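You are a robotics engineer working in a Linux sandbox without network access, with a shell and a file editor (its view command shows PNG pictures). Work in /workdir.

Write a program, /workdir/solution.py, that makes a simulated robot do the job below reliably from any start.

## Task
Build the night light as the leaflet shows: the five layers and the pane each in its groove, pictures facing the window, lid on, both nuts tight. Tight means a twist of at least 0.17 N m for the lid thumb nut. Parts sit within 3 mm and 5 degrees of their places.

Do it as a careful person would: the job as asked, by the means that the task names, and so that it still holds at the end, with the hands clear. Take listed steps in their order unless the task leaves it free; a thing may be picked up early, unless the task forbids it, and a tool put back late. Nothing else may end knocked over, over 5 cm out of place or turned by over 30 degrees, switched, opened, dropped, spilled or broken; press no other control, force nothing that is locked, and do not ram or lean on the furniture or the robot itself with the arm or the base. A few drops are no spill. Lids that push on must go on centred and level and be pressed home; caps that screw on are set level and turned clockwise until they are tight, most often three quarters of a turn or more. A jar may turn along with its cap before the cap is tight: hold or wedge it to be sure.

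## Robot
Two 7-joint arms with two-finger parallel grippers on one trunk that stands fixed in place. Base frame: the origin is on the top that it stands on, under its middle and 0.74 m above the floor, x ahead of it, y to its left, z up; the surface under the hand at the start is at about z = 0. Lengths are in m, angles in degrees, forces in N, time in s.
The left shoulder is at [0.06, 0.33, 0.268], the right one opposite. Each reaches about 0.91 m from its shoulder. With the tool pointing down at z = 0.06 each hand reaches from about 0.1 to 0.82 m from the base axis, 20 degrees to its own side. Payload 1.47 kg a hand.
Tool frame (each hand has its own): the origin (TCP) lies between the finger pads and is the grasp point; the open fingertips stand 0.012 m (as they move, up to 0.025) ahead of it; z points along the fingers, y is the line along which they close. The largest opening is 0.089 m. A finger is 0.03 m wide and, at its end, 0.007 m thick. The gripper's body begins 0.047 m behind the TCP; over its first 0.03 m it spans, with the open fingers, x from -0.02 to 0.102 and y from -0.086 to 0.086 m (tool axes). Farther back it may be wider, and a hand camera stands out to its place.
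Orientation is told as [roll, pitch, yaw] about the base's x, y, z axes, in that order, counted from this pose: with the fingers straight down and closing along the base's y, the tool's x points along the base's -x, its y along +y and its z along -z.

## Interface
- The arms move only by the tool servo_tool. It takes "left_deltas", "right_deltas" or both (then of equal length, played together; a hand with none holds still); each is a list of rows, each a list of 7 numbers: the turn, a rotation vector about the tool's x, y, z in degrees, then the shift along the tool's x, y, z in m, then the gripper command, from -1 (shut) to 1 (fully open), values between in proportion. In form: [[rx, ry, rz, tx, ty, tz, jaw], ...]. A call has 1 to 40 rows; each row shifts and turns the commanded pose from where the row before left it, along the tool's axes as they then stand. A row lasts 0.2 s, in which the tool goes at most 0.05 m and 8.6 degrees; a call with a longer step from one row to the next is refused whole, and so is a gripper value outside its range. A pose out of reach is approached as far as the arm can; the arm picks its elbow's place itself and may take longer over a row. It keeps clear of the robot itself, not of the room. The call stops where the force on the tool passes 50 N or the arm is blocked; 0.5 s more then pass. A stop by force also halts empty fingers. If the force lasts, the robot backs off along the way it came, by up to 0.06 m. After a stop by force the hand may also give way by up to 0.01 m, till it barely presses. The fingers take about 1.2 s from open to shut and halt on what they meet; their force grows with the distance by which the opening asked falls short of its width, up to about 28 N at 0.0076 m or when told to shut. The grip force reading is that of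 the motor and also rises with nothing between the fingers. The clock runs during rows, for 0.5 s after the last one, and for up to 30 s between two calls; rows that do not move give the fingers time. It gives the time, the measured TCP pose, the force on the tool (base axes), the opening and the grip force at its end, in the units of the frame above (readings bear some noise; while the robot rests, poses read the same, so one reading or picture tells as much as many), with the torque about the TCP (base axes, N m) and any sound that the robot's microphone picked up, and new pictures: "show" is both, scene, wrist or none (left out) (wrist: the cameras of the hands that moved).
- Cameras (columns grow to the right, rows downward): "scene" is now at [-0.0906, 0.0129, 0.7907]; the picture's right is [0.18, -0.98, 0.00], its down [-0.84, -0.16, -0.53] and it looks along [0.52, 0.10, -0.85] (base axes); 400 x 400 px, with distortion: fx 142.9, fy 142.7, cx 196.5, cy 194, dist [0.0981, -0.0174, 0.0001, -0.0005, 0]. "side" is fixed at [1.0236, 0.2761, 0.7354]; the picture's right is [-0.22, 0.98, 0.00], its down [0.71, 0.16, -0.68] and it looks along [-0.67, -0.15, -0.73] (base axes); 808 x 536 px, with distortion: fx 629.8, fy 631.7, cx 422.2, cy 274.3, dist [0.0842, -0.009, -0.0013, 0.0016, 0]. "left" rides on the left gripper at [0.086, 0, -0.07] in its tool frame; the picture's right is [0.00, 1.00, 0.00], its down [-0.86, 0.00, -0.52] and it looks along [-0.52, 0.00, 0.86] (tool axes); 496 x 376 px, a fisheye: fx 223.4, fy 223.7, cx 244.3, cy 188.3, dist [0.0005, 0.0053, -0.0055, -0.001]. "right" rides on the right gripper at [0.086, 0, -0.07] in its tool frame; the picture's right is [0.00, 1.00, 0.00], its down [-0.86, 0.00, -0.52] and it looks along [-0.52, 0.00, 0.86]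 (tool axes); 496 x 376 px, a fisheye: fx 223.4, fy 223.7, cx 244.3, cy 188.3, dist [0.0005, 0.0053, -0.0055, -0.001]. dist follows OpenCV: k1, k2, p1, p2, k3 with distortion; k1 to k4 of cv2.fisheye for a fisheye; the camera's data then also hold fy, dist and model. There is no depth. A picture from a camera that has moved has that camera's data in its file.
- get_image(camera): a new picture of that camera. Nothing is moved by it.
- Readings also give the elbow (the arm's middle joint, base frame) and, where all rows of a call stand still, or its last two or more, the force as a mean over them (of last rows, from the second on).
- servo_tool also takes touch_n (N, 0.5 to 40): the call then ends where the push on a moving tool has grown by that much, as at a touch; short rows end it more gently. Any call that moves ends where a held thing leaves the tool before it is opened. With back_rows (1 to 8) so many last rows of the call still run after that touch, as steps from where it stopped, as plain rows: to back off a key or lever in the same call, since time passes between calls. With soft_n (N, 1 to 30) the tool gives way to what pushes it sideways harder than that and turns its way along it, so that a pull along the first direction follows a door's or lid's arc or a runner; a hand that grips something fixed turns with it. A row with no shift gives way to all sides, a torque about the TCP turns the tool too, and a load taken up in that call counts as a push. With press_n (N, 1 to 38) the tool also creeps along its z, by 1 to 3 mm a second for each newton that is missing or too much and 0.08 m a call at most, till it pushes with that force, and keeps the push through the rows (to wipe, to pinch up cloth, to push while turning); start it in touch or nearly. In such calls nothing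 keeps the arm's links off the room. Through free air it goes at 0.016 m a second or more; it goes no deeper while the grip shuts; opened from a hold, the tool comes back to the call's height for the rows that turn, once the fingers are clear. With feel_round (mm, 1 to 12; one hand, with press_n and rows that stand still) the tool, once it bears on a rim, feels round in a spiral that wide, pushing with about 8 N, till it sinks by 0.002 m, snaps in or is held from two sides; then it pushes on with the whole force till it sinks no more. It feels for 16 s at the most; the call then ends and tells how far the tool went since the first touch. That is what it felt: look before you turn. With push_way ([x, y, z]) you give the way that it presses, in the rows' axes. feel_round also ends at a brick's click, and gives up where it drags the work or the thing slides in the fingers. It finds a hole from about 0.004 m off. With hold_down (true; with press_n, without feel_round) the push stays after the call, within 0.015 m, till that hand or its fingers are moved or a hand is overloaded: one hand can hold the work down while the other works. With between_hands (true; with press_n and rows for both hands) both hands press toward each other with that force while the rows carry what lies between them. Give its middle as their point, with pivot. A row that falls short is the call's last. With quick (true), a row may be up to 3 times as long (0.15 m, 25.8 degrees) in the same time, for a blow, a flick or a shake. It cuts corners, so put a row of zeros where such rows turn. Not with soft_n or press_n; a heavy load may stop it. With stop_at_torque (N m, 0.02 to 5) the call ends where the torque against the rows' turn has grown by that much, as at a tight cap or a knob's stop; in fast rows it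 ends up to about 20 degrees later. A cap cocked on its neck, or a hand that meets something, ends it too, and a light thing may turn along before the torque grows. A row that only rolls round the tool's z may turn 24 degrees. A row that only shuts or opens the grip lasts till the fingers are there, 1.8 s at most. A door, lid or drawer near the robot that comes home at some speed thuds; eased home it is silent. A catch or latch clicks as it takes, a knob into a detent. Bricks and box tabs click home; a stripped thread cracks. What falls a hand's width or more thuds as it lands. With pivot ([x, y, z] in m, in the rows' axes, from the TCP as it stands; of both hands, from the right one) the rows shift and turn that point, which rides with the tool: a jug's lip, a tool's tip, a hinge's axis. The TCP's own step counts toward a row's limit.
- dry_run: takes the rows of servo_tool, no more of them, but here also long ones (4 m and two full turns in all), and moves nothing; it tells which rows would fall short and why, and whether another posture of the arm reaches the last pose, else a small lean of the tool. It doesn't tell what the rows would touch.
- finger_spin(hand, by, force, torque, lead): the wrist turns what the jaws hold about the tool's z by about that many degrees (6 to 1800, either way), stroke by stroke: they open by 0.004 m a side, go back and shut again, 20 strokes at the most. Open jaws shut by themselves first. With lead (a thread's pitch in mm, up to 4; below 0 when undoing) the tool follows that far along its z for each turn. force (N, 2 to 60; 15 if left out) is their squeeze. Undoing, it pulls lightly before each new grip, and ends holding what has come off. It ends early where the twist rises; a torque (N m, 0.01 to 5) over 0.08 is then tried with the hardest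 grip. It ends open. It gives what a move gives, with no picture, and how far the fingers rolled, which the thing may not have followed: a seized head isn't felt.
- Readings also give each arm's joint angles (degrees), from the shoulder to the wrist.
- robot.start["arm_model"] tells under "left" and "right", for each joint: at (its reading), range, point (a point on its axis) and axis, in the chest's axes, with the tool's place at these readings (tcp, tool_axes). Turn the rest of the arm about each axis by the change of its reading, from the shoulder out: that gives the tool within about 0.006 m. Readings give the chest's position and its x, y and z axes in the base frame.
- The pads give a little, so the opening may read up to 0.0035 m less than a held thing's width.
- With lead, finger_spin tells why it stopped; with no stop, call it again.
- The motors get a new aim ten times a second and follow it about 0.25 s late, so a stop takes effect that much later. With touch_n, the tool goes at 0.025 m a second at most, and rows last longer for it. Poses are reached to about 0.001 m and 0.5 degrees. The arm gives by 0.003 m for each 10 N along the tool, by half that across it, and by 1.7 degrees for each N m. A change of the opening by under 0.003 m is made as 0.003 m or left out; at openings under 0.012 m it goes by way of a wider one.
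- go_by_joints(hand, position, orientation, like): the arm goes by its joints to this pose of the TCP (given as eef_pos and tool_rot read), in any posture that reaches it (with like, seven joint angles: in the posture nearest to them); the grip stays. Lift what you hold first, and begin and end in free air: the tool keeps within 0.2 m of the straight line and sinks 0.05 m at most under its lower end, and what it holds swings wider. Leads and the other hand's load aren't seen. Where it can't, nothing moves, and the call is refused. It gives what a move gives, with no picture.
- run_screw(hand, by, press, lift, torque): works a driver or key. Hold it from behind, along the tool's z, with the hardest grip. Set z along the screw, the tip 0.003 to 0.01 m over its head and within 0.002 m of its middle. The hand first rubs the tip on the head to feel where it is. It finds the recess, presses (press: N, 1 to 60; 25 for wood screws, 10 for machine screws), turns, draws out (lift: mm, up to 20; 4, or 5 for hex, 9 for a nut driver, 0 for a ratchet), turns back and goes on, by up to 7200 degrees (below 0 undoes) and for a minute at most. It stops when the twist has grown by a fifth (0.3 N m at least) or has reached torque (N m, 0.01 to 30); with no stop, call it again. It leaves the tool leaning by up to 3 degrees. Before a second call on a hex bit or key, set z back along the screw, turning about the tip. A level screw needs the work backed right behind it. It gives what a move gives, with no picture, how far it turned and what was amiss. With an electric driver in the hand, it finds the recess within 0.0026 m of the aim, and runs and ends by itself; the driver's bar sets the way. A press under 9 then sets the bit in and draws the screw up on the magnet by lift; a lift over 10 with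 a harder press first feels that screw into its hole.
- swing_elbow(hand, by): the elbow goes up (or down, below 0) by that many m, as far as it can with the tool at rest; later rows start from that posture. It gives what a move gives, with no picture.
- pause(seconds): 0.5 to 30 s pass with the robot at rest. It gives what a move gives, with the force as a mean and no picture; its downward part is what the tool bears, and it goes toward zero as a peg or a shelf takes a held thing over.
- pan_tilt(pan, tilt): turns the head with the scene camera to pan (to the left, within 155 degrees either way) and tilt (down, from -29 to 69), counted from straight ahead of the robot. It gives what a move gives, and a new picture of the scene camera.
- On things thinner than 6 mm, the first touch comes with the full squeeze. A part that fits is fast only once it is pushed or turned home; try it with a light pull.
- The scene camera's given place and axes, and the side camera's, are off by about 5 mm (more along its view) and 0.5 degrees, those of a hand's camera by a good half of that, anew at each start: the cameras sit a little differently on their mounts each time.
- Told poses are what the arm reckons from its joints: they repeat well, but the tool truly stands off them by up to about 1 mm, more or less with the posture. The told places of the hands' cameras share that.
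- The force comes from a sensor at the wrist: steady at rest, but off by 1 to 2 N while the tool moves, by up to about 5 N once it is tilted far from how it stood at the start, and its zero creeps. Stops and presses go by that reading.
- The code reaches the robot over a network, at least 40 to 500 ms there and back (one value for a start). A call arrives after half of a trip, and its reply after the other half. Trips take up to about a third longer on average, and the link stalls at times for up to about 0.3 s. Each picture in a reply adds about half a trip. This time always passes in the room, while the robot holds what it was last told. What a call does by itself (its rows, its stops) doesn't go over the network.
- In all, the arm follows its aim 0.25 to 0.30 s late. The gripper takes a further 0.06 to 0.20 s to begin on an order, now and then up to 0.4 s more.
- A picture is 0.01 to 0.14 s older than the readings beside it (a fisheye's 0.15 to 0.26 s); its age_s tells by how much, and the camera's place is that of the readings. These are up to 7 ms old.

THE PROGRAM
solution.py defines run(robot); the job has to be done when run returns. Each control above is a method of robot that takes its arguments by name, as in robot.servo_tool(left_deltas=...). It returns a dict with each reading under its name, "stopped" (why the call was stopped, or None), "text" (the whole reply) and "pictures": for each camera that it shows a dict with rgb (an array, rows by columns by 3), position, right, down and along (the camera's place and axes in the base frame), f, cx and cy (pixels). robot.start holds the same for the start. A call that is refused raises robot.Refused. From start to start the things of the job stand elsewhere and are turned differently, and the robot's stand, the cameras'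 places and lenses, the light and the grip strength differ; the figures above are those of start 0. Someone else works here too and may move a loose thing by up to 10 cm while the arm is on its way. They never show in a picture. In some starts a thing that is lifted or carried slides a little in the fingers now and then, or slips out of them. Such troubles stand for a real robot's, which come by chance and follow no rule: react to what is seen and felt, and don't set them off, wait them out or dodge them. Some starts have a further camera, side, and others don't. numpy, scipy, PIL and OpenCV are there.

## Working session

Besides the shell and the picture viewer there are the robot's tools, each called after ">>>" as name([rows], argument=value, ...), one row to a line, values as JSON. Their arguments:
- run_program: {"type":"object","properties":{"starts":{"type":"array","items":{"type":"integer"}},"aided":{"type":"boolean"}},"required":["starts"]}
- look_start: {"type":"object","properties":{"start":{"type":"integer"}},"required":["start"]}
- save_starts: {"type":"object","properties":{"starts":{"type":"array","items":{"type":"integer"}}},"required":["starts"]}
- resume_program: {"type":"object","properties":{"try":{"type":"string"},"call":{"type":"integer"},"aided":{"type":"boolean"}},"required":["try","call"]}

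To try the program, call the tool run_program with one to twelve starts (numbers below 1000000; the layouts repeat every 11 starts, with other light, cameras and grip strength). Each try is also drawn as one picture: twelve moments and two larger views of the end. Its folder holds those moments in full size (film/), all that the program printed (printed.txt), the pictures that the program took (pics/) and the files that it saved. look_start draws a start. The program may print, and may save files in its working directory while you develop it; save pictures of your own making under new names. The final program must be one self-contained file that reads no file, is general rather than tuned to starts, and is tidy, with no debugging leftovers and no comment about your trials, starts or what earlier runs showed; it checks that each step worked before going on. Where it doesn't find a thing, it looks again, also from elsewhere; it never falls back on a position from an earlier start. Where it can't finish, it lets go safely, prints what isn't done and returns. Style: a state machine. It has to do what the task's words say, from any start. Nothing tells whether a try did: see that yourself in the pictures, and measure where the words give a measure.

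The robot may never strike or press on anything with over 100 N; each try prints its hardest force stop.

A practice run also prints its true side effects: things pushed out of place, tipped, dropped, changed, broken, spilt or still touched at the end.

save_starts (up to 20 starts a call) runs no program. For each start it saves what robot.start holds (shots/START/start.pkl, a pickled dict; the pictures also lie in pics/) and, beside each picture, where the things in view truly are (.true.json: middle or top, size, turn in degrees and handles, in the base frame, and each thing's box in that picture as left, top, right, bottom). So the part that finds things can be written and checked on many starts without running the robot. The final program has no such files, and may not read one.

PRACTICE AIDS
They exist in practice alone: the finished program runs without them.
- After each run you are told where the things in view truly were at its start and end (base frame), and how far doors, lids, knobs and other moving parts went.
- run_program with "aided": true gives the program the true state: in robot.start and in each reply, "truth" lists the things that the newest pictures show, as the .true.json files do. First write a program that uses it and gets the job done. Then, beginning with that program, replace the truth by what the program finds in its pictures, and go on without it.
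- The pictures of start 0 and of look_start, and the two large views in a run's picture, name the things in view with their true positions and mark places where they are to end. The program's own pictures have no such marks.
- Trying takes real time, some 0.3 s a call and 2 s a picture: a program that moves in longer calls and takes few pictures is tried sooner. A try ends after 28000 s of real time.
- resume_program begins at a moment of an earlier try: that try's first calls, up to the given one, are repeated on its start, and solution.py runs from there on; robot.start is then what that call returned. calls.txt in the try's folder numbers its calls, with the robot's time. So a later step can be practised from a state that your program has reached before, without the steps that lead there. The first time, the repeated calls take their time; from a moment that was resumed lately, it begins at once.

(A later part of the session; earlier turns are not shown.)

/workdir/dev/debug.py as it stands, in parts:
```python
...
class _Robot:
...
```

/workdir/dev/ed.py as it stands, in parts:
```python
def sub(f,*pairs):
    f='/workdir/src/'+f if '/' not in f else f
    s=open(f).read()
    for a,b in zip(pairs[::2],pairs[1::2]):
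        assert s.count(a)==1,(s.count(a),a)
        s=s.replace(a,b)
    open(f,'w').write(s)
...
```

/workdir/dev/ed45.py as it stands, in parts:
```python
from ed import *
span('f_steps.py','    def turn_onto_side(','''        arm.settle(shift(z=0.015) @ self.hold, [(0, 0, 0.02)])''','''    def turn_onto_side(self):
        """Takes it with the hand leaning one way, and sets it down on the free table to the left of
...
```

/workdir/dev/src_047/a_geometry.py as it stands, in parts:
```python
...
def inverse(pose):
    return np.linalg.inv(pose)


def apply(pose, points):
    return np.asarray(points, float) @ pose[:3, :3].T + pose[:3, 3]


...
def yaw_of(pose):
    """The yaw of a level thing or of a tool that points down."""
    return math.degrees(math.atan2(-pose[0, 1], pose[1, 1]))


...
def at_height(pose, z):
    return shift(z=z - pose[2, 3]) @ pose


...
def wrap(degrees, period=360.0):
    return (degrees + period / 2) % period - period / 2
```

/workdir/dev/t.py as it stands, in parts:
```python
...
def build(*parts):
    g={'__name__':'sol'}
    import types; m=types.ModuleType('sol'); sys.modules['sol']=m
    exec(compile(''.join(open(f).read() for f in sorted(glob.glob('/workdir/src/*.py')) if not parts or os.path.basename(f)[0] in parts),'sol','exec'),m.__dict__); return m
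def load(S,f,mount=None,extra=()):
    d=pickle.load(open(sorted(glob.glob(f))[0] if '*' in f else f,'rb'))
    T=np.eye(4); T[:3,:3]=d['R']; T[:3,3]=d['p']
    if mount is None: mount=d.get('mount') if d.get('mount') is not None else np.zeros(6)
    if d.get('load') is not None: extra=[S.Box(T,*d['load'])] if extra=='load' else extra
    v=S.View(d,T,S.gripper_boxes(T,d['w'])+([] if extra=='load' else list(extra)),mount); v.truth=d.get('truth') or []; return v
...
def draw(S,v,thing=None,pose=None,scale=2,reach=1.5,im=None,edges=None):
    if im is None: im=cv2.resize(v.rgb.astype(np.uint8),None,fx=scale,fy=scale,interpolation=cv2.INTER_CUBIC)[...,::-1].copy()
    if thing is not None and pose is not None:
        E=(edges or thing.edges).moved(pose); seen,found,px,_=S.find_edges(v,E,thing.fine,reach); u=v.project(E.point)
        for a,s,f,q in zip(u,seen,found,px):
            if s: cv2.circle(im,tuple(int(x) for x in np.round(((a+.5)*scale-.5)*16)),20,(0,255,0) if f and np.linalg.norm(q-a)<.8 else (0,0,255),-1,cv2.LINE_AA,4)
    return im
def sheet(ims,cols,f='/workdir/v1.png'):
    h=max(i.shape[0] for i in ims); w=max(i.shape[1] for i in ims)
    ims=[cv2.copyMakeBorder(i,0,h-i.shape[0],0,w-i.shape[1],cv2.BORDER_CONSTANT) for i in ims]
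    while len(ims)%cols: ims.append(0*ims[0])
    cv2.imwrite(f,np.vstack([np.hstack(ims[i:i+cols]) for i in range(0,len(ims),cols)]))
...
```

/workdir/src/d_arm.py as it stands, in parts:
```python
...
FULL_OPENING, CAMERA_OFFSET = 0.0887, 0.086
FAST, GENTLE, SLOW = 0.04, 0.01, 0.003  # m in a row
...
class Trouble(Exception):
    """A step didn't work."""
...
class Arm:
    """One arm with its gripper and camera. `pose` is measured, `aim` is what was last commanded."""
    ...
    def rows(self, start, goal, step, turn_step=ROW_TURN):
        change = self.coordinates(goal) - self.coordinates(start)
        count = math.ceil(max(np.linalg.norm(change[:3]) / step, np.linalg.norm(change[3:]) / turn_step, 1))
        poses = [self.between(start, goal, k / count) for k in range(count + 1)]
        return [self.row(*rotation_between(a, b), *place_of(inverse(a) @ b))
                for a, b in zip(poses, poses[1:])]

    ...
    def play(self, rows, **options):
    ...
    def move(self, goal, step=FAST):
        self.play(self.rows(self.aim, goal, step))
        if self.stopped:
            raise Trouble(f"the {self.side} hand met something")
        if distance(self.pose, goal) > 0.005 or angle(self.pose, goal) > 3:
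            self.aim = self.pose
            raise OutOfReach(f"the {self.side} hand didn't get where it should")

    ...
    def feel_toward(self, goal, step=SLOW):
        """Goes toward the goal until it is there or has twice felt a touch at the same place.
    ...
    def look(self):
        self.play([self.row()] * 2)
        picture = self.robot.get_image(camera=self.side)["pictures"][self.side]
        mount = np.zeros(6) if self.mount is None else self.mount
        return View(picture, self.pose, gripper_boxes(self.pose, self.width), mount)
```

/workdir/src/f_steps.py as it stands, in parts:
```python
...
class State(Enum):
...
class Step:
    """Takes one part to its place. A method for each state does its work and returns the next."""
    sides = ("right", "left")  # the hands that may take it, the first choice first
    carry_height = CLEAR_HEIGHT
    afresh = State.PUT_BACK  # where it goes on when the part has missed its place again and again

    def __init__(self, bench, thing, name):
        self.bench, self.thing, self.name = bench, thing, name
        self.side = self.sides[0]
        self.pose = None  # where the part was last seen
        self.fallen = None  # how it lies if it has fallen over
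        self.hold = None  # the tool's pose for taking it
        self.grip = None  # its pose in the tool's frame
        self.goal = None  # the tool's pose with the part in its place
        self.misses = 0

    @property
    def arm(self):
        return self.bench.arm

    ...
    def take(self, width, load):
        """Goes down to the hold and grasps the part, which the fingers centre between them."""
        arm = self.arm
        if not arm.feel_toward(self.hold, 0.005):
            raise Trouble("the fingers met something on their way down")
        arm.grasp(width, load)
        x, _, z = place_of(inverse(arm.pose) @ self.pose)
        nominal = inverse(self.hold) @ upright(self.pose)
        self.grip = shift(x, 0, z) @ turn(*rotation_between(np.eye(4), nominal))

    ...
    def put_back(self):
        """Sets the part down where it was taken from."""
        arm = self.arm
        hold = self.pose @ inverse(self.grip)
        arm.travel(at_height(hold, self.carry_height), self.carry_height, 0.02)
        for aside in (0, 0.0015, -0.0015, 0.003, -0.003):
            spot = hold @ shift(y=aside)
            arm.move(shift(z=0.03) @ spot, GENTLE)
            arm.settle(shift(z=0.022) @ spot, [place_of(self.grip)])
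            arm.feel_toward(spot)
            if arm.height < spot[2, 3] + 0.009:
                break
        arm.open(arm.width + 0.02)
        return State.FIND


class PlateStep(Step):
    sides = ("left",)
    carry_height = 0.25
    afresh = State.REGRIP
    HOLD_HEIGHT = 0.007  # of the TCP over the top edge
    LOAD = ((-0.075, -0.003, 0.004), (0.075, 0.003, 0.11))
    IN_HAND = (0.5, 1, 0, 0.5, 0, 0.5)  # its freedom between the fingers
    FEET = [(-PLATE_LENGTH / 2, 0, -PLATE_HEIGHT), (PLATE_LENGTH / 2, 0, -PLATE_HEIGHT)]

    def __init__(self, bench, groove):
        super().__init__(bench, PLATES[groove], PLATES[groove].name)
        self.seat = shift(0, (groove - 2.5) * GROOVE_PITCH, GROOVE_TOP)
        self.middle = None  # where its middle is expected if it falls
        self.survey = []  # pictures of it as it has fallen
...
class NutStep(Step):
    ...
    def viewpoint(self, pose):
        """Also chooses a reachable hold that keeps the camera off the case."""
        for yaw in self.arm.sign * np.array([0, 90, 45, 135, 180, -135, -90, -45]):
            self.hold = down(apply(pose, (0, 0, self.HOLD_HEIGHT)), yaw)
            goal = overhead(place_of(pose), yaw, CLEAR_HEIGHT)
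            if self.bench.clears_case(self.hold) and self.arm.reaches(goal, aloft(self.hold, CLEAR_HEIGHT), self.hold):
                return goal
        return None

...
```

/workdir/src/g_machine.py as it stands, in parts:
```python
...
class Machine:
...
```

>>> run_program(starts=[64,65,66,67,68,69,70,71,72,73,74,75])

```text
start 64: the program ran to its end; ended at 780 s after 417 calls; force stops 0; side effects: none; picture: runs/059_start64/film.png
truly, at the start (base frame, m): night light case middle [0.451, 0.111, 0.066], turned 155.0 degrees; sky layer middle [0.67, 0.134, 0.054], turned -180.0 degrees; mountain layer middle [0.67, 0.02, 0.054], turned -180.0 degrees; forest layer middle [0.67, 0.21, 0.054], turned -180.0 degrees; cottage layer middle [0.67, 0.058, 0.054], turned -180.0 degrees; meadow layer middle [0.67, 0.172, 0.054], turned -180.0 degrees; night light pane middle [0.67, 0.096, 0.054], turned -180.0 degrees; lamp lid middle [0.183, 0.108, 0.03], turned 173.0 degrees; lid thumb nut middle [0.237, 0.212, 0.013], turned 83.0 degrees; lid thumb nut middle [0.158, 0.222, 0.013], turned 83.0 degrees; night light leaflet middle [0.307, -0.126, 0.133], turned 178.0 degrees; lamp lid board middle [0.189, 0.152, 0.008], turned 173.0 degrees; layer rack middle [0.67, 0.115, 0.008], turned -180.0 degrees
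truly, at the end (base frame, m): night light case middle [0.451, 0.111, 0.066], turned 155.0 degrees; sky layer middle [0.435, 0.076, 0.062], turned 155.0 degrees; mountain layer middle [0.442, 0.089, 0.062], turned 155.0 degrees; forest layer middle [0.448, 0.104, 0.062], turned 155.0 degrees; cottage layer middle [0.454, 0.117, 0.062], turned 155.0 degrees; meadow layer middle [0.461, 0.131, 0.062], turned 155.0 degrees; night light pane middle [0.467, 0.144, 0.062], turned 155.0 degrees; lamp lid middle [0.451, 0.111, 0.126], turned -25.0 degrees; lid thumb nut middle [0.524, 0.076, 0.127], turned -137.0 degrees; lid thumb nut middle [0.378, 0.145, 0.127], turned 31.0 degrees; night light leaflet middle [0.307, -0.126, 0.133], turned 178.0 degrees
sky layer, PICK: it slipped out of the fingers

start 65: the program ran to its end; ended at 855 s after 398 calls; force stops 0; side effects: none; picture: runs/059_start65/film.png
truly, at the start (base frame, m): night light case middle [0.432, 0.175, 0.066], turned -179.0 degrees; sky layer middle [0.67, 0.134, 0.054], turned -180.0 degrees; mountain layer middle [0.67, 0.02, 0.054], turned -180.0 degrees; forest layer middle [0.67, 0.21, 0.054], turned -180.0 degrees; cottage layer middle [0.67, 0.058, 0.054], turned -180.0 degrees; meadow layer middle [0.67, 0.172, 0.054], turned -180.0 degrees; night light pane middle [0.67, 0.096, 0.054], turned -180.0 degrees; lamp lid middle [0.185, 0.081, 0.03], turned 168.0 degrees; lid thumb nut middle [0.247, 0.18, 0.013], turned 78.0 degrees; lid thumb nut middle [0.169, 0.197, 0.013], turned 78.0 degrees; night light leaflet middle [0.495, -0.138, 0.133], turned 173.0 degrees; lamp lid board middle [0.195, 0.125, 0.008], turned 168.0 degrees; layer rack middle [0.67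, 0.115, 0.008], turned -180.0 degrees
truly, at the end (base frame, m): night light case middle [0.431, 0.174, 0.066], turned 180.0 degrees; sky layer middle [0.432, 0.137, 0.062], turned -180.0 degrees; mountain layer middle [0.431, 0.152, 0.062], turned 180.0 degrees; forest layer middle [0.431, 0.166, 0.062], turned -180.0 degrees; cottage layer middle [0.431, 0.181, 0.062], turned -180.0 degrees; meadow layer middle [0.432, 0.196, 0.062], turned -180.0 degrees; night light pane middle [0.431, 0.211, 0.062], turned -180.0 degrees; lamp lid middle [0.431, 0.174, 0.126], turned 0.0 degrees; lid thumb nut middle [0.35, 0.174, 0.127], turned 63.0 degrees; lid thumb nut middle [0.512, 0.174, 0.127], turned -130.0 degrees; night light leaflet middle [0.495, -0.138, 0.133], turned 173.0 degrees
first nut, PICK: it isn't where it was

start 66: the program ran to its end; ended at 739 s after 387 calls; force stops 0; side effects: none; picture: runs/059_start66/film.png
truly, at the start (base frame, m): night light case middle [0.457, 0.146, 0.066], turned 177.0 degrees; sky layer middle [0.67, 0.134, 0.054], turned -180.0 degrees; mountain layer middle [0.67, 0.02, 0.054], turned -180.0 degrees; forest layer middle [0.67, 0.21, 0.054], turned -180.0 degrees; cottage layer middle [0.67, 0.058, 0.054], turned -180.0 degrees; meadow layer middle [0.67, 0.172, 0.054], turned -180.0 degrees; night light pane middle [0.67, 0.096, 0.054], turned -180.0 degrees; lamp lid middle [0.184, 0.079, 0.03], turned 168.0 degrees; lid thumb nut middle [0.246, 0.178, 0.013], turned 78.0 degrees; lid thumb nut middle [0.168, 0.195, 0.013], turned 78.0 degrees; night light leaflet middle [0.458, -0.155, 0.133], turned 172.0 degrees; lamp lid board middle [0.193, 0.123, 0.008], turned 168.0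 degrees; layer rack middle [0.67, 0.115, 0.008], turned -180.0 degrees
truly, at the end (base frame, m): night light case middle [0.457, 0.146, 0.066], turned 176.0 degrees; sky layer middle [0.455, 0.108, 0.062], turned 176.0 degrees; mountain layer middle [0.455, 0.123, 0.062], turned 176.0 degrees; forest layer middle [0.456, 0.139, 0.062], turned 176.0 degrees; cottage layer middle [0.457, 0.153, 0.062], turned 176.0 degrees; meadow layer middle [0.459, 0.168, 0.062], turned 176.0 degrees; night light pane middle [0.459, 0.183, 0.062], turned 176.0 degrees; lamp lid middle [0.456, 0.146, 0.126], turned -3.0 degrees; lid thumb nut middle [0.538, 0.141, 0.127], turned -121.0 degrees; lid thumb nut middle [0.376, 0.151, 0.127], turned 57.0 degrees; night light leaflet middle [0.458, -0.155, 0.133], turned 172.0 degrees

start 67: the program ran to its end; ended at 876 s after 418 calls; force stops 0; side effects: none; picture: runs/059_start67/film.png
truly, at the start (base frame, m): night light case middle [0.439, 0.173, 0.066], turned -179.0 degrees; sky layer middle [0.665, 0.138, 0.054], turned -179.0 degrees; mountain layer middle [0.667, 0.024, 0.054], turned -179.0 degrees; forest layer middle [0.664, 0.214, 0.054], turned -179.0 degrees; cottage layer middle [0.666, 0.062, 0.054], turned -179.0 degrees; meadow layer middle [0.664, 0.176, 0.054], turned -179.0 degrees; night light pane middle [0.666, 0.1, 0.054], turned -179.0 degrees; lamp lid middle [0.222, 0.099, 0.03], turned -179.0 degrees; lid thumb nut middle [0.261, 0.209, 0.013], turned 91.0 degrees; lid thumb nut middle [0.181, 0.208, 0.013], turned 91.0 degrees; night light leaflet middle [0.32, -0.144, 0.133], turned 171.0 degrees; lamp lid board middle [0.221, 0.144, 0.008], turned -179.0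 degrees
truly, at the end (base frame, m): night light case middle [0.439, 0.172, 0.066], turned 179.0 degrees; sky layer middle [0.439, 0.134, 0.062], turned 179.0 degrees; mountain layer middle [0.438, 0.15, 0.062], turned 179.0 degrees; forest layer middle [0.438, 0.165, 0.062], turned 179.0 degrees; cottage layer middle [0.438, 0.18, 0.062], turned 180.0 degrees; meadow layer middle [0.438, 0.195, 0.062], turned 180.0 degrees; night light pane middle [0.44, 0.21, 0.062], turned 179.0 degrees; lamp lid middle [0.438, 0.172, 0.126], turned -1.0 degrees; lid thumb nut middle [0.358, 0.173, 0.127], turned 75.0 degrees; lid thumb nut middle [0.52, 0.171, 0.127], turned -103.0 degrees; night light leaflet middle [0.32, -0.144, 0.133], turned 171.0 degrees
first nut, PICK: it isn't where it was

start 68: the program ran to its end; ended at 885 s after 380 calls; force stops 0; side effects: none; picture: runs/059_start68/film.png
truly, at the start (base frame, m): night light case middle [0.456, 0.124, 0.066], turned 165.0 degrees; sky layer middle [0.67, 0.134, 0.054], turned -180.0 degrees; mountain layer middle [0.67, 0.02, 0.054], turned -180.0 degrees; forest layer middle [0.67, 0.21, 0.054], turned -180.0 degrees; cottage layer middle [0.67, 0.058, 0.054], turned -180.0 degrees; meadow layer middle [0.67, 0.172, 0.054], turned -180.0 degrees; night light pane middle [0.67, 0.096, 0.054], turned -180.0 degrees; lamp lid middle [0.166, 0.101, 0.03], turned 169.0 degrees; lid thumb nut middle [0.226, 0.201, 0.013], turned 79.0 degrees; lid thumb nut middle [0.148, 0.217, 0.013], turned 79.0 degrees; night light leaflet middle [0.355, -0.159, 0.133], turned 167.0 degrees; lamp lid board middle [0.175, 0.145, 0.008], turned 169.0 degrees; layer rack middle [0.67, 0.115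, 0.008], turned -180.0 degrees
truly, at the end (base frame, m): night light case middle [0.457, 0.124, 0.066], turned 164.0 degrees; sky layer middle [0.447, 0.087, 0.062], turned 164.0 degrees; mountain layer middle [0.45, 0.102, 0.062], turned 164.0 degrees; forest layer middle [0.454, 0.117, 0.062], turned 164.0 degrees; cottage layer middle [0.46, 0.131, 0.062], turned 164.0 degrees; meadow layer middle [0.464, 0.146, 0.062], turned 164.0 degrees; night light pane middle [0.467, 0.16, 0.062], turned 164.0 degrees; lamp lid middle [0.457, 0.124, 0.126], turned -17.0 degrees; lid thumb nut middle [0.535, 0.101, 0.127], turned -145.0 degrees; lid thumb nut middle [0.38, 0.147, 0.127], turned 45.0 degrees; night light leaflet middle [0.355, -0.159, 0.133], turned 167.0 degrees

start 69: the program ran to its end; ended at 723 s after 381 calls; force stops 0; side effects: none; picture: runs/059_start69/film.png
truly, at the start (base frame, m): night light case middle [0.462, 0.128, 0.066], turned -162.0 degrees; sky layer middle [0.67, 0.137, 0.054], turned -179.0 degrees; mountain layer middle [0.672, 0.023, 0.054], turned -179.0 degrees; forest layer middle [0.669, 0.213, 0.054], turned -179.0 degrees; cottage layer middle [0.671, 0.061, 0.054], turned -179.0 degrees; meadow layer middle [0.669, 0.175, 0.054], turned -179.0 degrees; night light pane middle [0.671, 0.099, 0.054], turned -179.0 degrees; lamp lid middle [0.24, 0.124, 0.03], turned -174.0 degrees; lid thumb nut middle [0.268, 0.237, 0.013], turned 96.0 degrees; lid thumb nut middle [0.189, 0.229, 0.013], turned 96.0 degrees; night light leaflet middle [0.421, -0.154, 0.133], turned -175.0 degrees; layer rack middle [0.67, 0.118, 0.008], turned -179.0 degrees; lamp lid board middle [0.236, 0.169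, 0.008], turned -174.0 degrees
truly, at the end (base frame, m): night light case middle [0.462, 0.126, 0.066], turned -164.0 degrees; sky layer middle [0.473, 0.09, 0.062], turned -164.0 degrees; mountain layer middle [0.469, 0.104, 0.062], turned -164.0 degrees; forest layer middle [0.465, 0.119, 0.062], turned -164.0 degrees; cottage layer middle [0.461, 0.133, 0.062], turned -164.0 degrees; meadow layer middle [0.456, 0.148, 0.062], turned -163.0 degrees; night light pane middle [0.453, 0.162, 0.062], turned -164.0 degrees; lamp lid middle [0.462, 0.126, 0.126], turned 16.0 degrees; lid thumb nut middle [0.54, 0.149, 0.127], turned -80.0 degrees; lid thumb nut middle [0.385, 0.103, 0.127], turned 100.0 degrees; night light leaflet middle [0.421, -0.154, 0.133], turned -175.0 degrees

start 70: the program ran to its end; ended at 802 s after 464 calls; force stops 0; side effects: none; picture: runs/059_start70/film.png
truly, at the start (base frame, m): night light case middle [0.453, 0.132, 0.066], turned 150.0 degrees; sky layer middle [0.67, 0.134, 0.054], turned -180.0 degrees; mountain layer middle [0.67, 0.02, 0.054], turned -180.0 degrees; forest layer middle [0.67, 0.21, 0.054], turned -180.0 degrees; cottage layer middle [0.67, 0.058, 0.054], turned -180.0 degrees; meadow layer middle [0.67, 0.172, 0.054], turned -180.0 degrees; night light pane middle [0.67, 0.096, 0.054], turned -180.0 degrees; lamp lid middle [0.206, 0.102, 0.03], turned -171.0 degrees; lid thumb nut middle [0.228, 0.217, 0.013], turned 99.0 degrees; lid thumb nut middle [0.149, 0.204, 0.013], turned 99.0 degrees; night light leaflet middle [0.423, -0.164, 0.133], turned -179.0 degrees; lamp lid board middle [0.199, 0.147, 0.008], turned -171.0 degrees; layer rack middle [0.67, 0.115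, 0.008], turned -180.0 degrees
truly, at the end (base frame, m): night light case middle [0.452, 0.13, 0.066], turned 150.0 degrees; sky layer middle [0.434, 0.097, 0.062], turned 150.0 degrees; mountain layer middle [0.441, 0.11, 0.062], turned 150.0 degrees; forest layer middle [0.448, 0.124, 0.062], turned 150.0 degrees; cottage layer middle [0.456, 0.136, 0.062], turned 150.0 degrees; meadow layer middle [0.464, 0.15, 0.062], turned 150.0 degrees; night light pane middle [0.472, 0.162, 0.062], turned 150.0 degrees; lamp lid middle [0.452, 0.13, 0.126], turned -30.0 degrees; lid thumb nut middle [0.523, 0.089, 0.127], turned -126.0 degrees; lid thumb nut middle [0.382, 0.17, 0.127], turned 62.0 degrees; night light leaflet middle [0.423, -0.164, 0.133], turned -179.0 degrees
lid, AIM: it doesn't sit in the hand as it should
lid, AIM: it doesn't sit in the hand as it should
lid, AIM: it doesn't sit in the hand as it should

start 71: the program ran to its end; ended at 808 s after 357 calls; force stops 0; side effects: none; picture: runs/059_start71/film.png
truly, at the start (base frame, m): night light case middle [0.449, 0.146, 0.066], turned -167.0 degrees; sky layer middle [0.67, 0.134, 0.054], turned -180.0 degrees; mountain layer middle [0.67, 0.02, 0.054], turned -180.0 degrees; forest layer middle [0.67, 0.21, 0.054], turned -180.0 degrees; cottage layer middle [0.67, 0.058, 0.054], turned -180.0 degrees; meadow layer middle [0.67, 0.172, 0.054], turned -180.0 degrees; night light pane middle [0.67, 0.096, 0.054], turned -180.0 degrees; lamp lid middle [0.18, 0.068, 0.03], turned 171.0 degrees; lid thumb nut middle [0.236, 0.17, 0.013], turned 81.0 degrees; lid thumb nut middle [0.157, 0.182, 0.013], turned 81.0 degrees; night light leaflet middle [0.495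, -0.162, 0.133], turned 171.0 degrees; lamp lid board middle [0.187, 0.112, 0.008], turned 171.0 degrees
truly, at the end (base frame, m): night light case middle [0.45, 0.144, 0.066], turned -167.0 degrees; sky layer middle [0.458, 0.108, 0.062], turned -168.0 degrees; mountain layer middle [0.454, 0.123, 0.062], turned -167.0 degrees; forest layer middle [0.451, 0.137, 0.062], turned -167.0 degrees; cottage layer middle [0.448, 0.152, 0.062], turned -167.0 degrees; meadow layer middle [0.444, 0.167, 0.062], turned -167.0 degrees; night light pane middle [0.441, 0.181, 0.062], turned -167.0 degrees; lamp lid middle [0.449, 0.144, 0.126], turned 13.0 degrees; lid thumb nut middle [0.371, 0.127, 0.127], turned 77.0 degrees; lid thumb nut middle [0.529, 0.162, 0.127], turned -101.0 degrees; night light leaflet middle [0.495, -0.162, 0.133], turned 171.0 degrees

start 72: the simulator could not run this start; take another

start 73: the program ran to its end; ended at 793 s after 465 calls; force stops 0; side effects: none; picture: runs/059_start73/film.png
truly, at the start (base frame, m): night light case middle [0.435, 0.118, 0.066], turned 178.0 degrees; sky layer middle [0.67, 0.134, 0.054], turned 180.0 degrees; mountain layer middle [0.67, 0.02, 0.054], turned -180.0 degrees; forest layer middle [0.67, 0.21, 0.054], turned 180.0 degrees; cottage layer middle [0.67, 0.058, 0.054], turned 180.0 degrees; meadow layer middle [0.67, 0.172, 0.054], turned 180.0 degrees; night light pane middle [0.67, 0.096, 0.054], turned 180.0 degrees; lamp lid middle [0.182, 0.103, 0.03], turned 166.0 degrees; lid thumb nut middle [0.247, 0.201, 0.013], turned 76.0 degrees; lid thumb nut middle [0.169, 0.219, 0.013], turned 76.0 degrees; night light leaflet middle [0.406, -0.154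, 0.133], turned -179.0 degrees; lamp lid board middle [0.193, 0.147, 0.008], turned 166.0 degrees
truly, at the end (base frame, m): night light case middle [0.435, 0.116, 0.066], turned 177.0 degrees; sky layer middle [0.433, 0.079, 0.062], turned 177.0 degrees; mountain layer middle [0.434, 0.094, 0.062], turned 177.0 degrees; forest layer middle [0.435, 0.109, 0.062], turned 177.0 degrees; cottage layer middle [0.435, 0.124, 0.062], turned 177.0 degrees; meadow layer middle [0.436, 0.138, 0.062], turned 177.0 degrees; night light pane middle [0.436, 0.154, 0.062], turned 177.0 degrees; lamp lid middle [0.436, 0.116, 0.126], turned -2.0 degrees; lid thumb nut middle [0.354, 0.12, 0.127], turned 48.0 degrees; lid thumb nut middle [0.516, 0.113, 0.127], turned -123.0 degrees; night light leaflet middle [0.406, -0.154, 0.133], turned -179.0 degrees
first nut, PICK: it isn't where it was
first nut, PICK: the fingers met something on their way down
first nut, PICK: the fingers met something on their way down
first nut, PICK: the fingers met something on their way down

start 74: the program ran to its end; ended at 755 s after 398 calls; force stops 0; side effects: none; picture: runs/059_start74/film.png
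truly, at the start (base frame, m): night light case middle [0.446, 0.155, 0.066], turned -167.0 degrees; sky layer middle [0.652, 0.13, 0.054], turned -176.0 degrees; mountain layer middle [0.661, 0.017, 0.054], turned -176.0 degrees; forest layer middle [0.646, 0.206, 0.054], turned -176.0 degrees; cottage layer middle [0.658, 0.055, 0.054], turned -176.0 degrees; meadow layer middle [0.649, 0.168, 0.054], turned -176.0 degrees; night light pane middle [0.655, 0.093, 0.054], turned -176.0 degrees; lamp lid middle [0.192, 0.085, 0.03], turned 168.0 degrees; lid thumb nut middle [0.255, 0.184, 0.013], turned 78.0 degrees; lid thumb nut middle [0.177, 0.201, 0.013], turned 78.0 degrees; night light leaflet middle [0.381, -0.151, 0.133], turned -179.0 degrees; lamp lid board middle [0.202, 0.129, 0.008], turned 168.0 degrees; layer rack middle [0.653, 0.112, 0.008], turned -176.0 degrees
truly, at the end (base frame, m): night light case middle [0.446, 0.153, 0.066], turned -168.0 degrees; sky layer middle [0.454, 0.117, 0.062], turned -168.0 degrees; mountain layer middle [0.451, 0.131, 0.062], turned -168.0 degrees; forest layer middle [0.448, 0.146, 0.062], turned -168.0 degrees; cottage layer middle [0.444, 0.161, 0.062], turned -168.0 degrees; meadow layer middle [0.441, 0.176, 0.062], turned -168.0 degrees; night light pane middle [0.44, 0.19, 0.062], turned -168.0 degrees; lamp lid middle [0.446, 0.153, 0.126], turned 11.0 degrees; lid thumb nut middle [0.526, 0.17, 0.127], turned -105.0 degrees; lid thumb nut middle [0.367, 0.137, 0.127], turned 76.0 degrees; night light leaflet middle [0.381, -0.151, 0.133], turned -179.0 degrees

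start 75: the program ran to its end; ended at 836 s after 395 calls; force stops 0; side effects: none; picture: runs/059_start75/film.png
truly, at the start (base frame, m): night light case middle [0.451, 0.111, 0.066], turned 155.0 degrees; sky layer middle [0.67, 0.134, 0.054], turned -180.0 degrees; mountain layer middle [0.67, 0.02, 0.054], turned -180.0 degrees; forest layer middle [0.67, 0.21, 0.054], turned -180.0 degrees; cottage layer middle [0.67, 0.058, 0.054], turned -180.0 degrees; meadow layer middle [0.67, 0.172, 0.054], turned -180.0 degrees; night light pane middle [0.67, 0.096, 0.054], turned -180.0 degrees; lamp lid middle [0.183, 0.108, 0.03], turned 173.0 degrees; lid thumb nut middle [0.237, 0.212, 0.013], turned 83.0 degrees; lid thumb nut middle [0.158, 0.222, 0.013], turned 83.0 degrees; night light leaflet middle [0.307, -0.126, 0.133], turned 178.0 degrees; lamp lid board middle [0.189, 0.152, 0.008], turned 173.0 degrees; layer rack middle [0.67, 0.115, 0.008], turned -180.0 degrees
truly, at the end (base frame, m): night light case middle [0.451, 0.111, 0.066], turned 155.0 degrees; sky layer middle [0.435, 0.077, 0.062], turned 155.0 degrees; mountain layer middle [0.441, 0.092, 0.062], turned 155.0 degrees; forest layer middle [0.448, 0.105, 0.062], turned 155.0 degrees; cottage layer middle [0.453, 0.118, 0.062], turned 155.0 degrees; meadow layer middle [0.461, 0.131, 0.062], turned 155.0 degrees; night light pane middle [0.467, 0.145, 0.062], turned 155.0 degrees; lamp lid middle [0.451, 0.111, 0.126], turned -25.0 degrees; lid thumb nut middle [0.377, 0.145, 0.127], turned 43.0 degrees; lid thumb nut middle [0.524, 0.077, 0.127], turned -139.0 degrees; night light leaflet middle [0.307, -0.126, 0.133], turned 178.0 degrees
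forest layer, PICK: it slipped out of the fingers
```

```bash
cd /workdir; awk '/lid PICK/{f=1} /lid PUT_BACK/{f=0} f' runs/059_start70/log.txt | grep -v "jaws" | cut -c1-130 | head -14;  grep "felt False" runs/059_start70/log.txt | head -1; awk '/first nut FIND/{f=1} /first nut AIM/{f=0} f' runs/059_start73/log.txt | grep -v "jaws\|FIND\|PICK$" | sed 's/stopped in.*//' | cut -c1-150; cat > dev/a.py <<'E'
from t import *
S=build('a','b','c')
ims=[draw(S,load(S,'/workdir/runs/%s/v%03d.pkl'%n),scale=1) for n in (('051_start59',44),('051_start59',45),('051_start59',53),('059_start70',43),('059_start70',44),('059_start70',45))]
sheet(ims,3)
E
cd dev; python a.py
```

```text
 326.8 #255 lid PICK
 331.1 #259   look 44 right [205.2 101.4  86.9] y9.2 r[ 0.1 -0.2]
 331.1 #259     fit lid [44] [205.1 102.1  15.7] y9.4 r[0. 0.] sup 0.91 
 333.5 #260     felt True [205.8 101.5  47.6] y9.2 r[ 0.1 -0.2] goal z 48.7
 334.9 #261     grip [ 0.48  0.   32.87] [0. 0. 0.]
 338.7 #262 lid AIM
 346.3 #265   look 45 right [422.3 148.6 237.6] y149.9 r[0.1 0.2]
 346.3 #265     fit case [45] [451.4 132.6   0.4] y-29.7 r[0. 0.] sup 0.91 
 349.6 #268   look 46 right [452.5 130.9 182.7] y149.9 r[0.1 0.2]
 349.6 #268     fit lid [46] [453. 132. 150.] y150.0 r[0.9 1.7] sup 0.27 
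 349.6 #268 TROUBLE it doesn't sit in the hand as it should -> AIM
 349.6 #268 lid AIM
 352.7 #272   look 47 right [422.6 148.6 237.5] y149.9 r[0.1 0.2]
 352.7 #272     fit case [47] [451.3 132.5   0.2] y-29.8 r[0. 0.] sup 0.92 
 380.1 #290     felt False [205.5 102.3  57.8] y9.3 r[0. 0.] goal z 48.6
 393.9 #284     fit nut [42] [247.2 200.4  19. ] y-0.0 r[0. 0.] sup 0.59 
 401.1 #289   look 47 right [332.7 199.9 179.8] y-0.3 r[-0.4 -0.1]
 401.1 #289     fit nut [47] [247.3 200.6  19. ] y-0.0 r[0. 0.] sup 1.00 
 404.9 #294   look 48 right [247.1 199.8  66.4] y-0.3 r[-0.3 -0.4]
 404.9 #294     fit nut [47, 48] [247.3 200.7  14.9] y-0.0 r[0. 0.] sup 0.00 
 409.7 #301   look 49 right [333.  199.6 179.3] y-0.3 r[-0.3 -0.4]
 409.7 #301     fit nut [49] [176.  184.4  19. ] y-0.0 r[0. 0.] sup 1.00 
 412.2 #306   look 50 right [262.2 184.1 178.7] y-0.3 r[-0.2 -0.4]
 412.2 #306     fit nut [50] [169.9 219.6  19. ] y-0.0 r[0. 0.] sup 0.97 
 414.6 #311   look 51 right [255.5 219.5 178.8] y-0.3 r[-0.3 -0.4]
 414.6 #311     fit nut [51] [169.6 219.6  19. ] y-0.0 r[0. 0.] sup 1.00 
 418.4 #316   look 52 right [169.8 218.8  65.9] y-0.3 r[-0.3 -0.4]
 418.4 #316     fit nut [51, 52] [169.7 219.7  19.3] y-0.0 r[0. 0.] sup 1.00 
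 418.4 #316     fit hole [52] [169.7 219.7  19.6] y-0.0 r[0. 0.] sup 1.00 
 418.4 #316     fit hole [52] [169.7 219.7  19.6] y-0.0 r[0. 0.] sup 1.00 
 424.9 #320     settled [-0.3 -0.2] [169.3 219.5  48.1] y-0.1 r[-0.3  0. ]
 426.3 #321     stop [0.1702, 0.2207, 0.0418] [-0.1, -0.3, -0.1] F [-0.7, 0.3, 0.7] [-0.08, -0.06, -0.01] w 0.0505 J7 -68.5 
 427.4 #322     stop [0.1703, 0.2205, 0.0418] [-0.1, 0.0, -0.1] F [-0.4, 0.0, 1.1] [-0.04, -0.04, 0.0] w 0.0505 J7 -68.9 
 427.4 #322     felt False [170.3 220.5  41.8] y-0.1 r[ 0.  -0.1] goal z 32.8
 432.2 #329   look 53 right [255.2 219.  179.4] y-0.1 r[ 0.  -0.1]
 432.2 #329     fit nut [53] [169.7 219.4  19.3] y-0.0 r[0. 0.] sup 1.00 
 436.1 #334   look 54 right [169.2 218.2  66.9] y-0.0 r[0. 0.]
 436.1 #334     fit nut [53, 54] [169.8 219.5  18.8] y-0.0 r[0. 0.] sup 1.00 
 436.1 #334     fit hole [54] [169.8 219.5  19.3] y-0.0 r[0. 0.] sup 1.00 
 436.1 #334     fit hole [54] [169.8 219.5  19.3] y-0.0 r[0. 0.] sup 1.00 
 442.9 #338     settled [-0.  -0.2] [169.8 219.3  47.2] y0.2 r[0.  0.1]
 444.1 #339     stop [0.17, 0.2195, 0.0419] [0.1, 0.0, 0.2] F [-0.4, 0.2, 0.8] [-0.09, -0.03, 0.0] w 0.0505 J7 -69.5 
 445.2 #340     stop [0.17, 0.2206, 0.0419] [0.2, -0.1, 0.0] F [-0.4, 0.8, 0.3] [-0.12, -0.07, 0.0] w 0.0505 J7 -69.4 
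 445.2 #340     felt False [170.  220.6  41.9] y0.0 r[-0.1  0.2] goal z 32.3
 449.7 #347   look 55 right [256.3 218.3 179.3] y-0.1 r[-0.   0.1]
 449.7 #347     fit nut [55] [169.5 219.7  18.8] y-0.0 r[0. 0.] sup 1.00 
 453.5 #352   look 56 right [169.7 218.3  66.8] y-0.1 r[ 0.1 -0.1]
 453.5 #352     fit nut [55, 56] [169.7 219.8  19. ] y-0.0 r[0. 0.] sup 1.00 
 453.5 #352     fit hole [56] [169.7 219.8  19.5] y-0.0 r[0. 0.] sup 1.00 
 453.5 #352     fit hole [56] [169.7 219.8  19.5] y-0.0 r[0. 0.] sup 1.00 
 458.4 #355     settled [0.1 0.3] [169.7 219.9  47.5] y0.3 r[-0.2  0.3]
 459.8 #356     stop [0.1699, 0.2209, 0.0417] [0.3, -0.3, 0.1] F [0.0, 0.6, 0.6] [-0.05, 0.06, 0.0] w 0.0505 J7 -69.7 
 460.9 #357     stop [0.1702, 0.2207, 0.0415] [-0.3, 0.1, 0.1] F [-0.3, -0.2, -0.2] [0.05, -0.05, 0.01] w 0.0505 J7 -70.3 
 460.9 #357     felt False [170.2 220.7  41.5] y0.1 r[ 0.1 -0.3] goal z 32.5
 465.5 #364   look 57 right [254.8 218.  180. ] y-0.4 r[-0.1  0.3]
 465.5 #364     fit nut [57] [169.6 219.4  19. ] y-0.0 r[0. 0.] sup 1.00 
 469.6 #369   look 58 right [169.2 218.3  67.9] y-0.4 r[-0.1  0.3]
 469.6 #369     fit nut [57, 58] [169.8 219.7  18.8] y-0.0 r[0. 0.] sup 1.00 
 469.6 #369     fit hole [58] [169.8 219.7  19.2] y-0.0 r[0. 0.] sup 1.00 
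 469.6 #369     fit hole [58] [169.8 219.7  19.3] y-0.0 r[0. 0.] sup 1.00 
 473.0 #371     settled [-0.3 -0. ] [169.5 219.7  47. ] y0.1 r[ 0.2 -0.1]
 474.4 #372     stop [0.1698, 0.22, 0.0411] [-0.1, 0.2, 0.1] F [-0.1, 0.4, 0.2] [-0.06, 0.01, 0.0] w 0.0505 J7 -70.7 
 475.4 #373     felt True [169.  219.4  32.3] y-0.4 r[-0.3  0. ] goal z 32.3
 477.1 #374     grip [-0.7   0.   13.46] [0. 0. 0.]
```

View /workdir/v1.png

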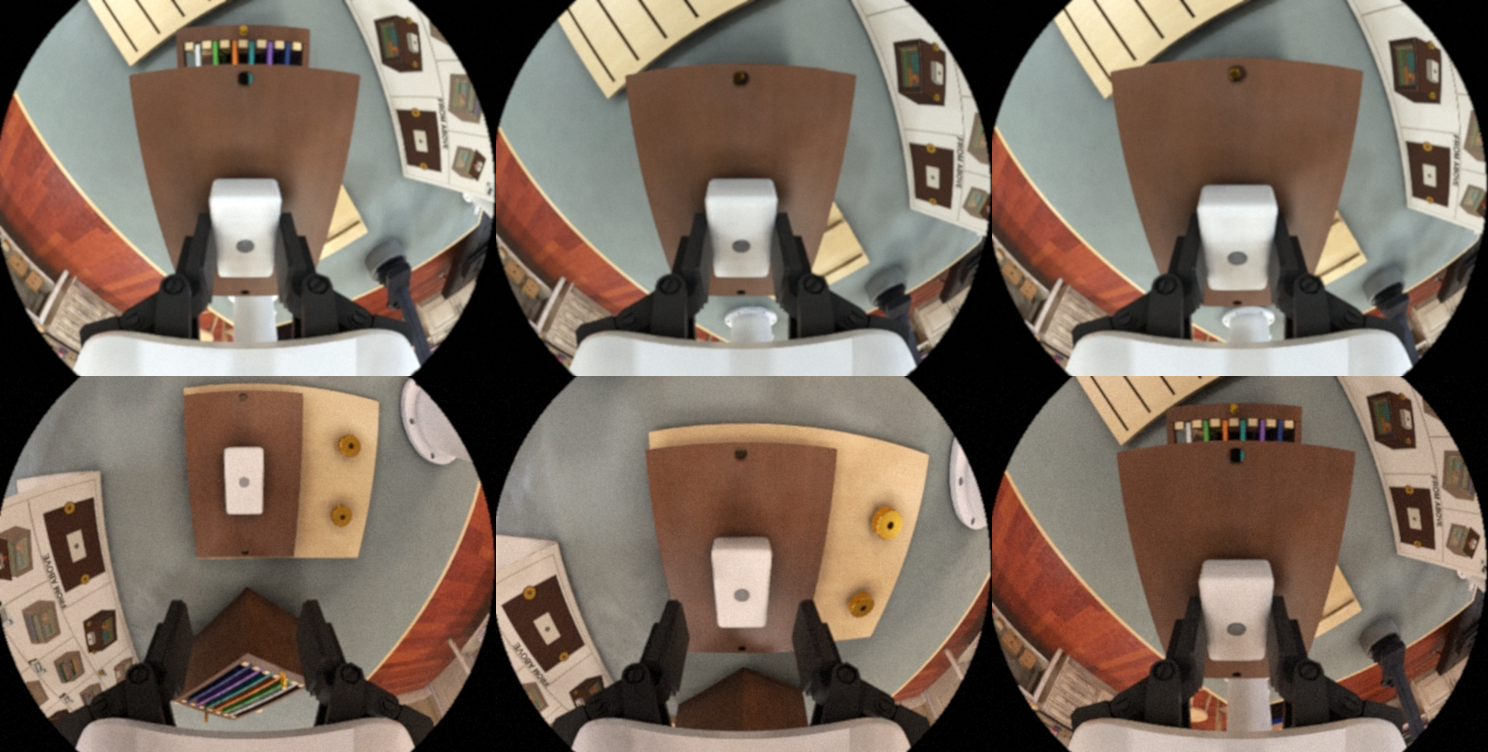

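```bash
cd /workdir/dev; python - <<'E'
from ed import *
sub('f_steps.py',
'''        for aside in (0, 0.0015, -0.0015, 0.003, -0.003):
''','''        for aside in self.asides:
''',
'''    afresh = State.PUT_BACK  # where it goes on when the part has missed its place again and again
''','''    afresh = State.PUT_BACK  # where it goes on when the part has missed its place again and again
    asides = (0,)  # where the part is tried when it is put back
''',
'''    afresh = State.REGRIP
''','''    afresh = State.REGRIP
    asides = (0, 0.0015, -0.0015, 0.003, -0.003)
''',
'''        self.misses = 0
''','''        self.misses = 0  # how often it didn't go into its place
        self.blocks = 0  # how often the fingers didn't get down to it
''',
'''        if not arm.feel_toward(self.hold, 0.005):
''','''        if not arm.feel_toward(self.hold, 0.005):
            self.blocks += 1
''',
'''        for yaw in self.arm.sign * np.array([0, 90, 45, 135, 180, -135, -90, -45]):
''','''        for yaw in self.arm.sign * np.roll([0, 90, 45, 135, 180, -135, -90, -45], -self.blocks):
''')
E
cat > e30.py <<'E'

def run(robot):
    # simulated drops: a plate is let go during the carry
    r = _Robot(robot); m = Machine(r); rng = np.random.default_rng(int(abs(robot.start['left_joint angles'][0] * 1000 + robot.start['right_joint angles'][0] * 10)))
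    first = int(rng.integers(0, 6)); done = set(); move = Arm.move
    class Stop(Exception): pass
    def dropping(arm, goal, step=FAST):
        s = m.steps[0]; k = 9 - len(m.steps)
        if k > 5: raise Stop
        if arm.load is None or k < first or k in done or step != 0.02: return move(arm, goal, step)
        done.add(k); rows = arm.rows(arm.aim, goal, step); n = int(rng.integers(3, len(rows) + 1))
        for row in rows[n - 1:]: row[6] = 2 * 0.007 / FULL_OPENING - 1
        arm.load = None; arm.opening = 0.007; arm.play(rows[:n + 2]); arm.play([arm.row()] * 8); at = _NOW[1]; move(arm, at_height(arm.aim, 0.32)); arm.look()
        t = [t for t in r.reply['truth'] if t['name'].endswith(s.name)]
        t = t and (np.round(apply(inverse(m.bench.case), t[0]['centre']) * 1000), round(wrap(t[0]['yaw'] - yaw_of(m.bench.case) - 180)), t[0]['tilt'])
        print('DROP', s.name, n, len(rows), t, 'call', at)
        if not t or t[2] > 3 or t[0][2] > 64 or abs(t[0][1] - 1000 * s.seat[1, 3]) > 4: raise Stop
        raise Trouble('dropped')
    Arm.move = dropping
    try: m.run()
    except Stop: pass
E
cd ..; ./mk.sh dev/debug.py dev/e30.py
```

```text
(no output)
```

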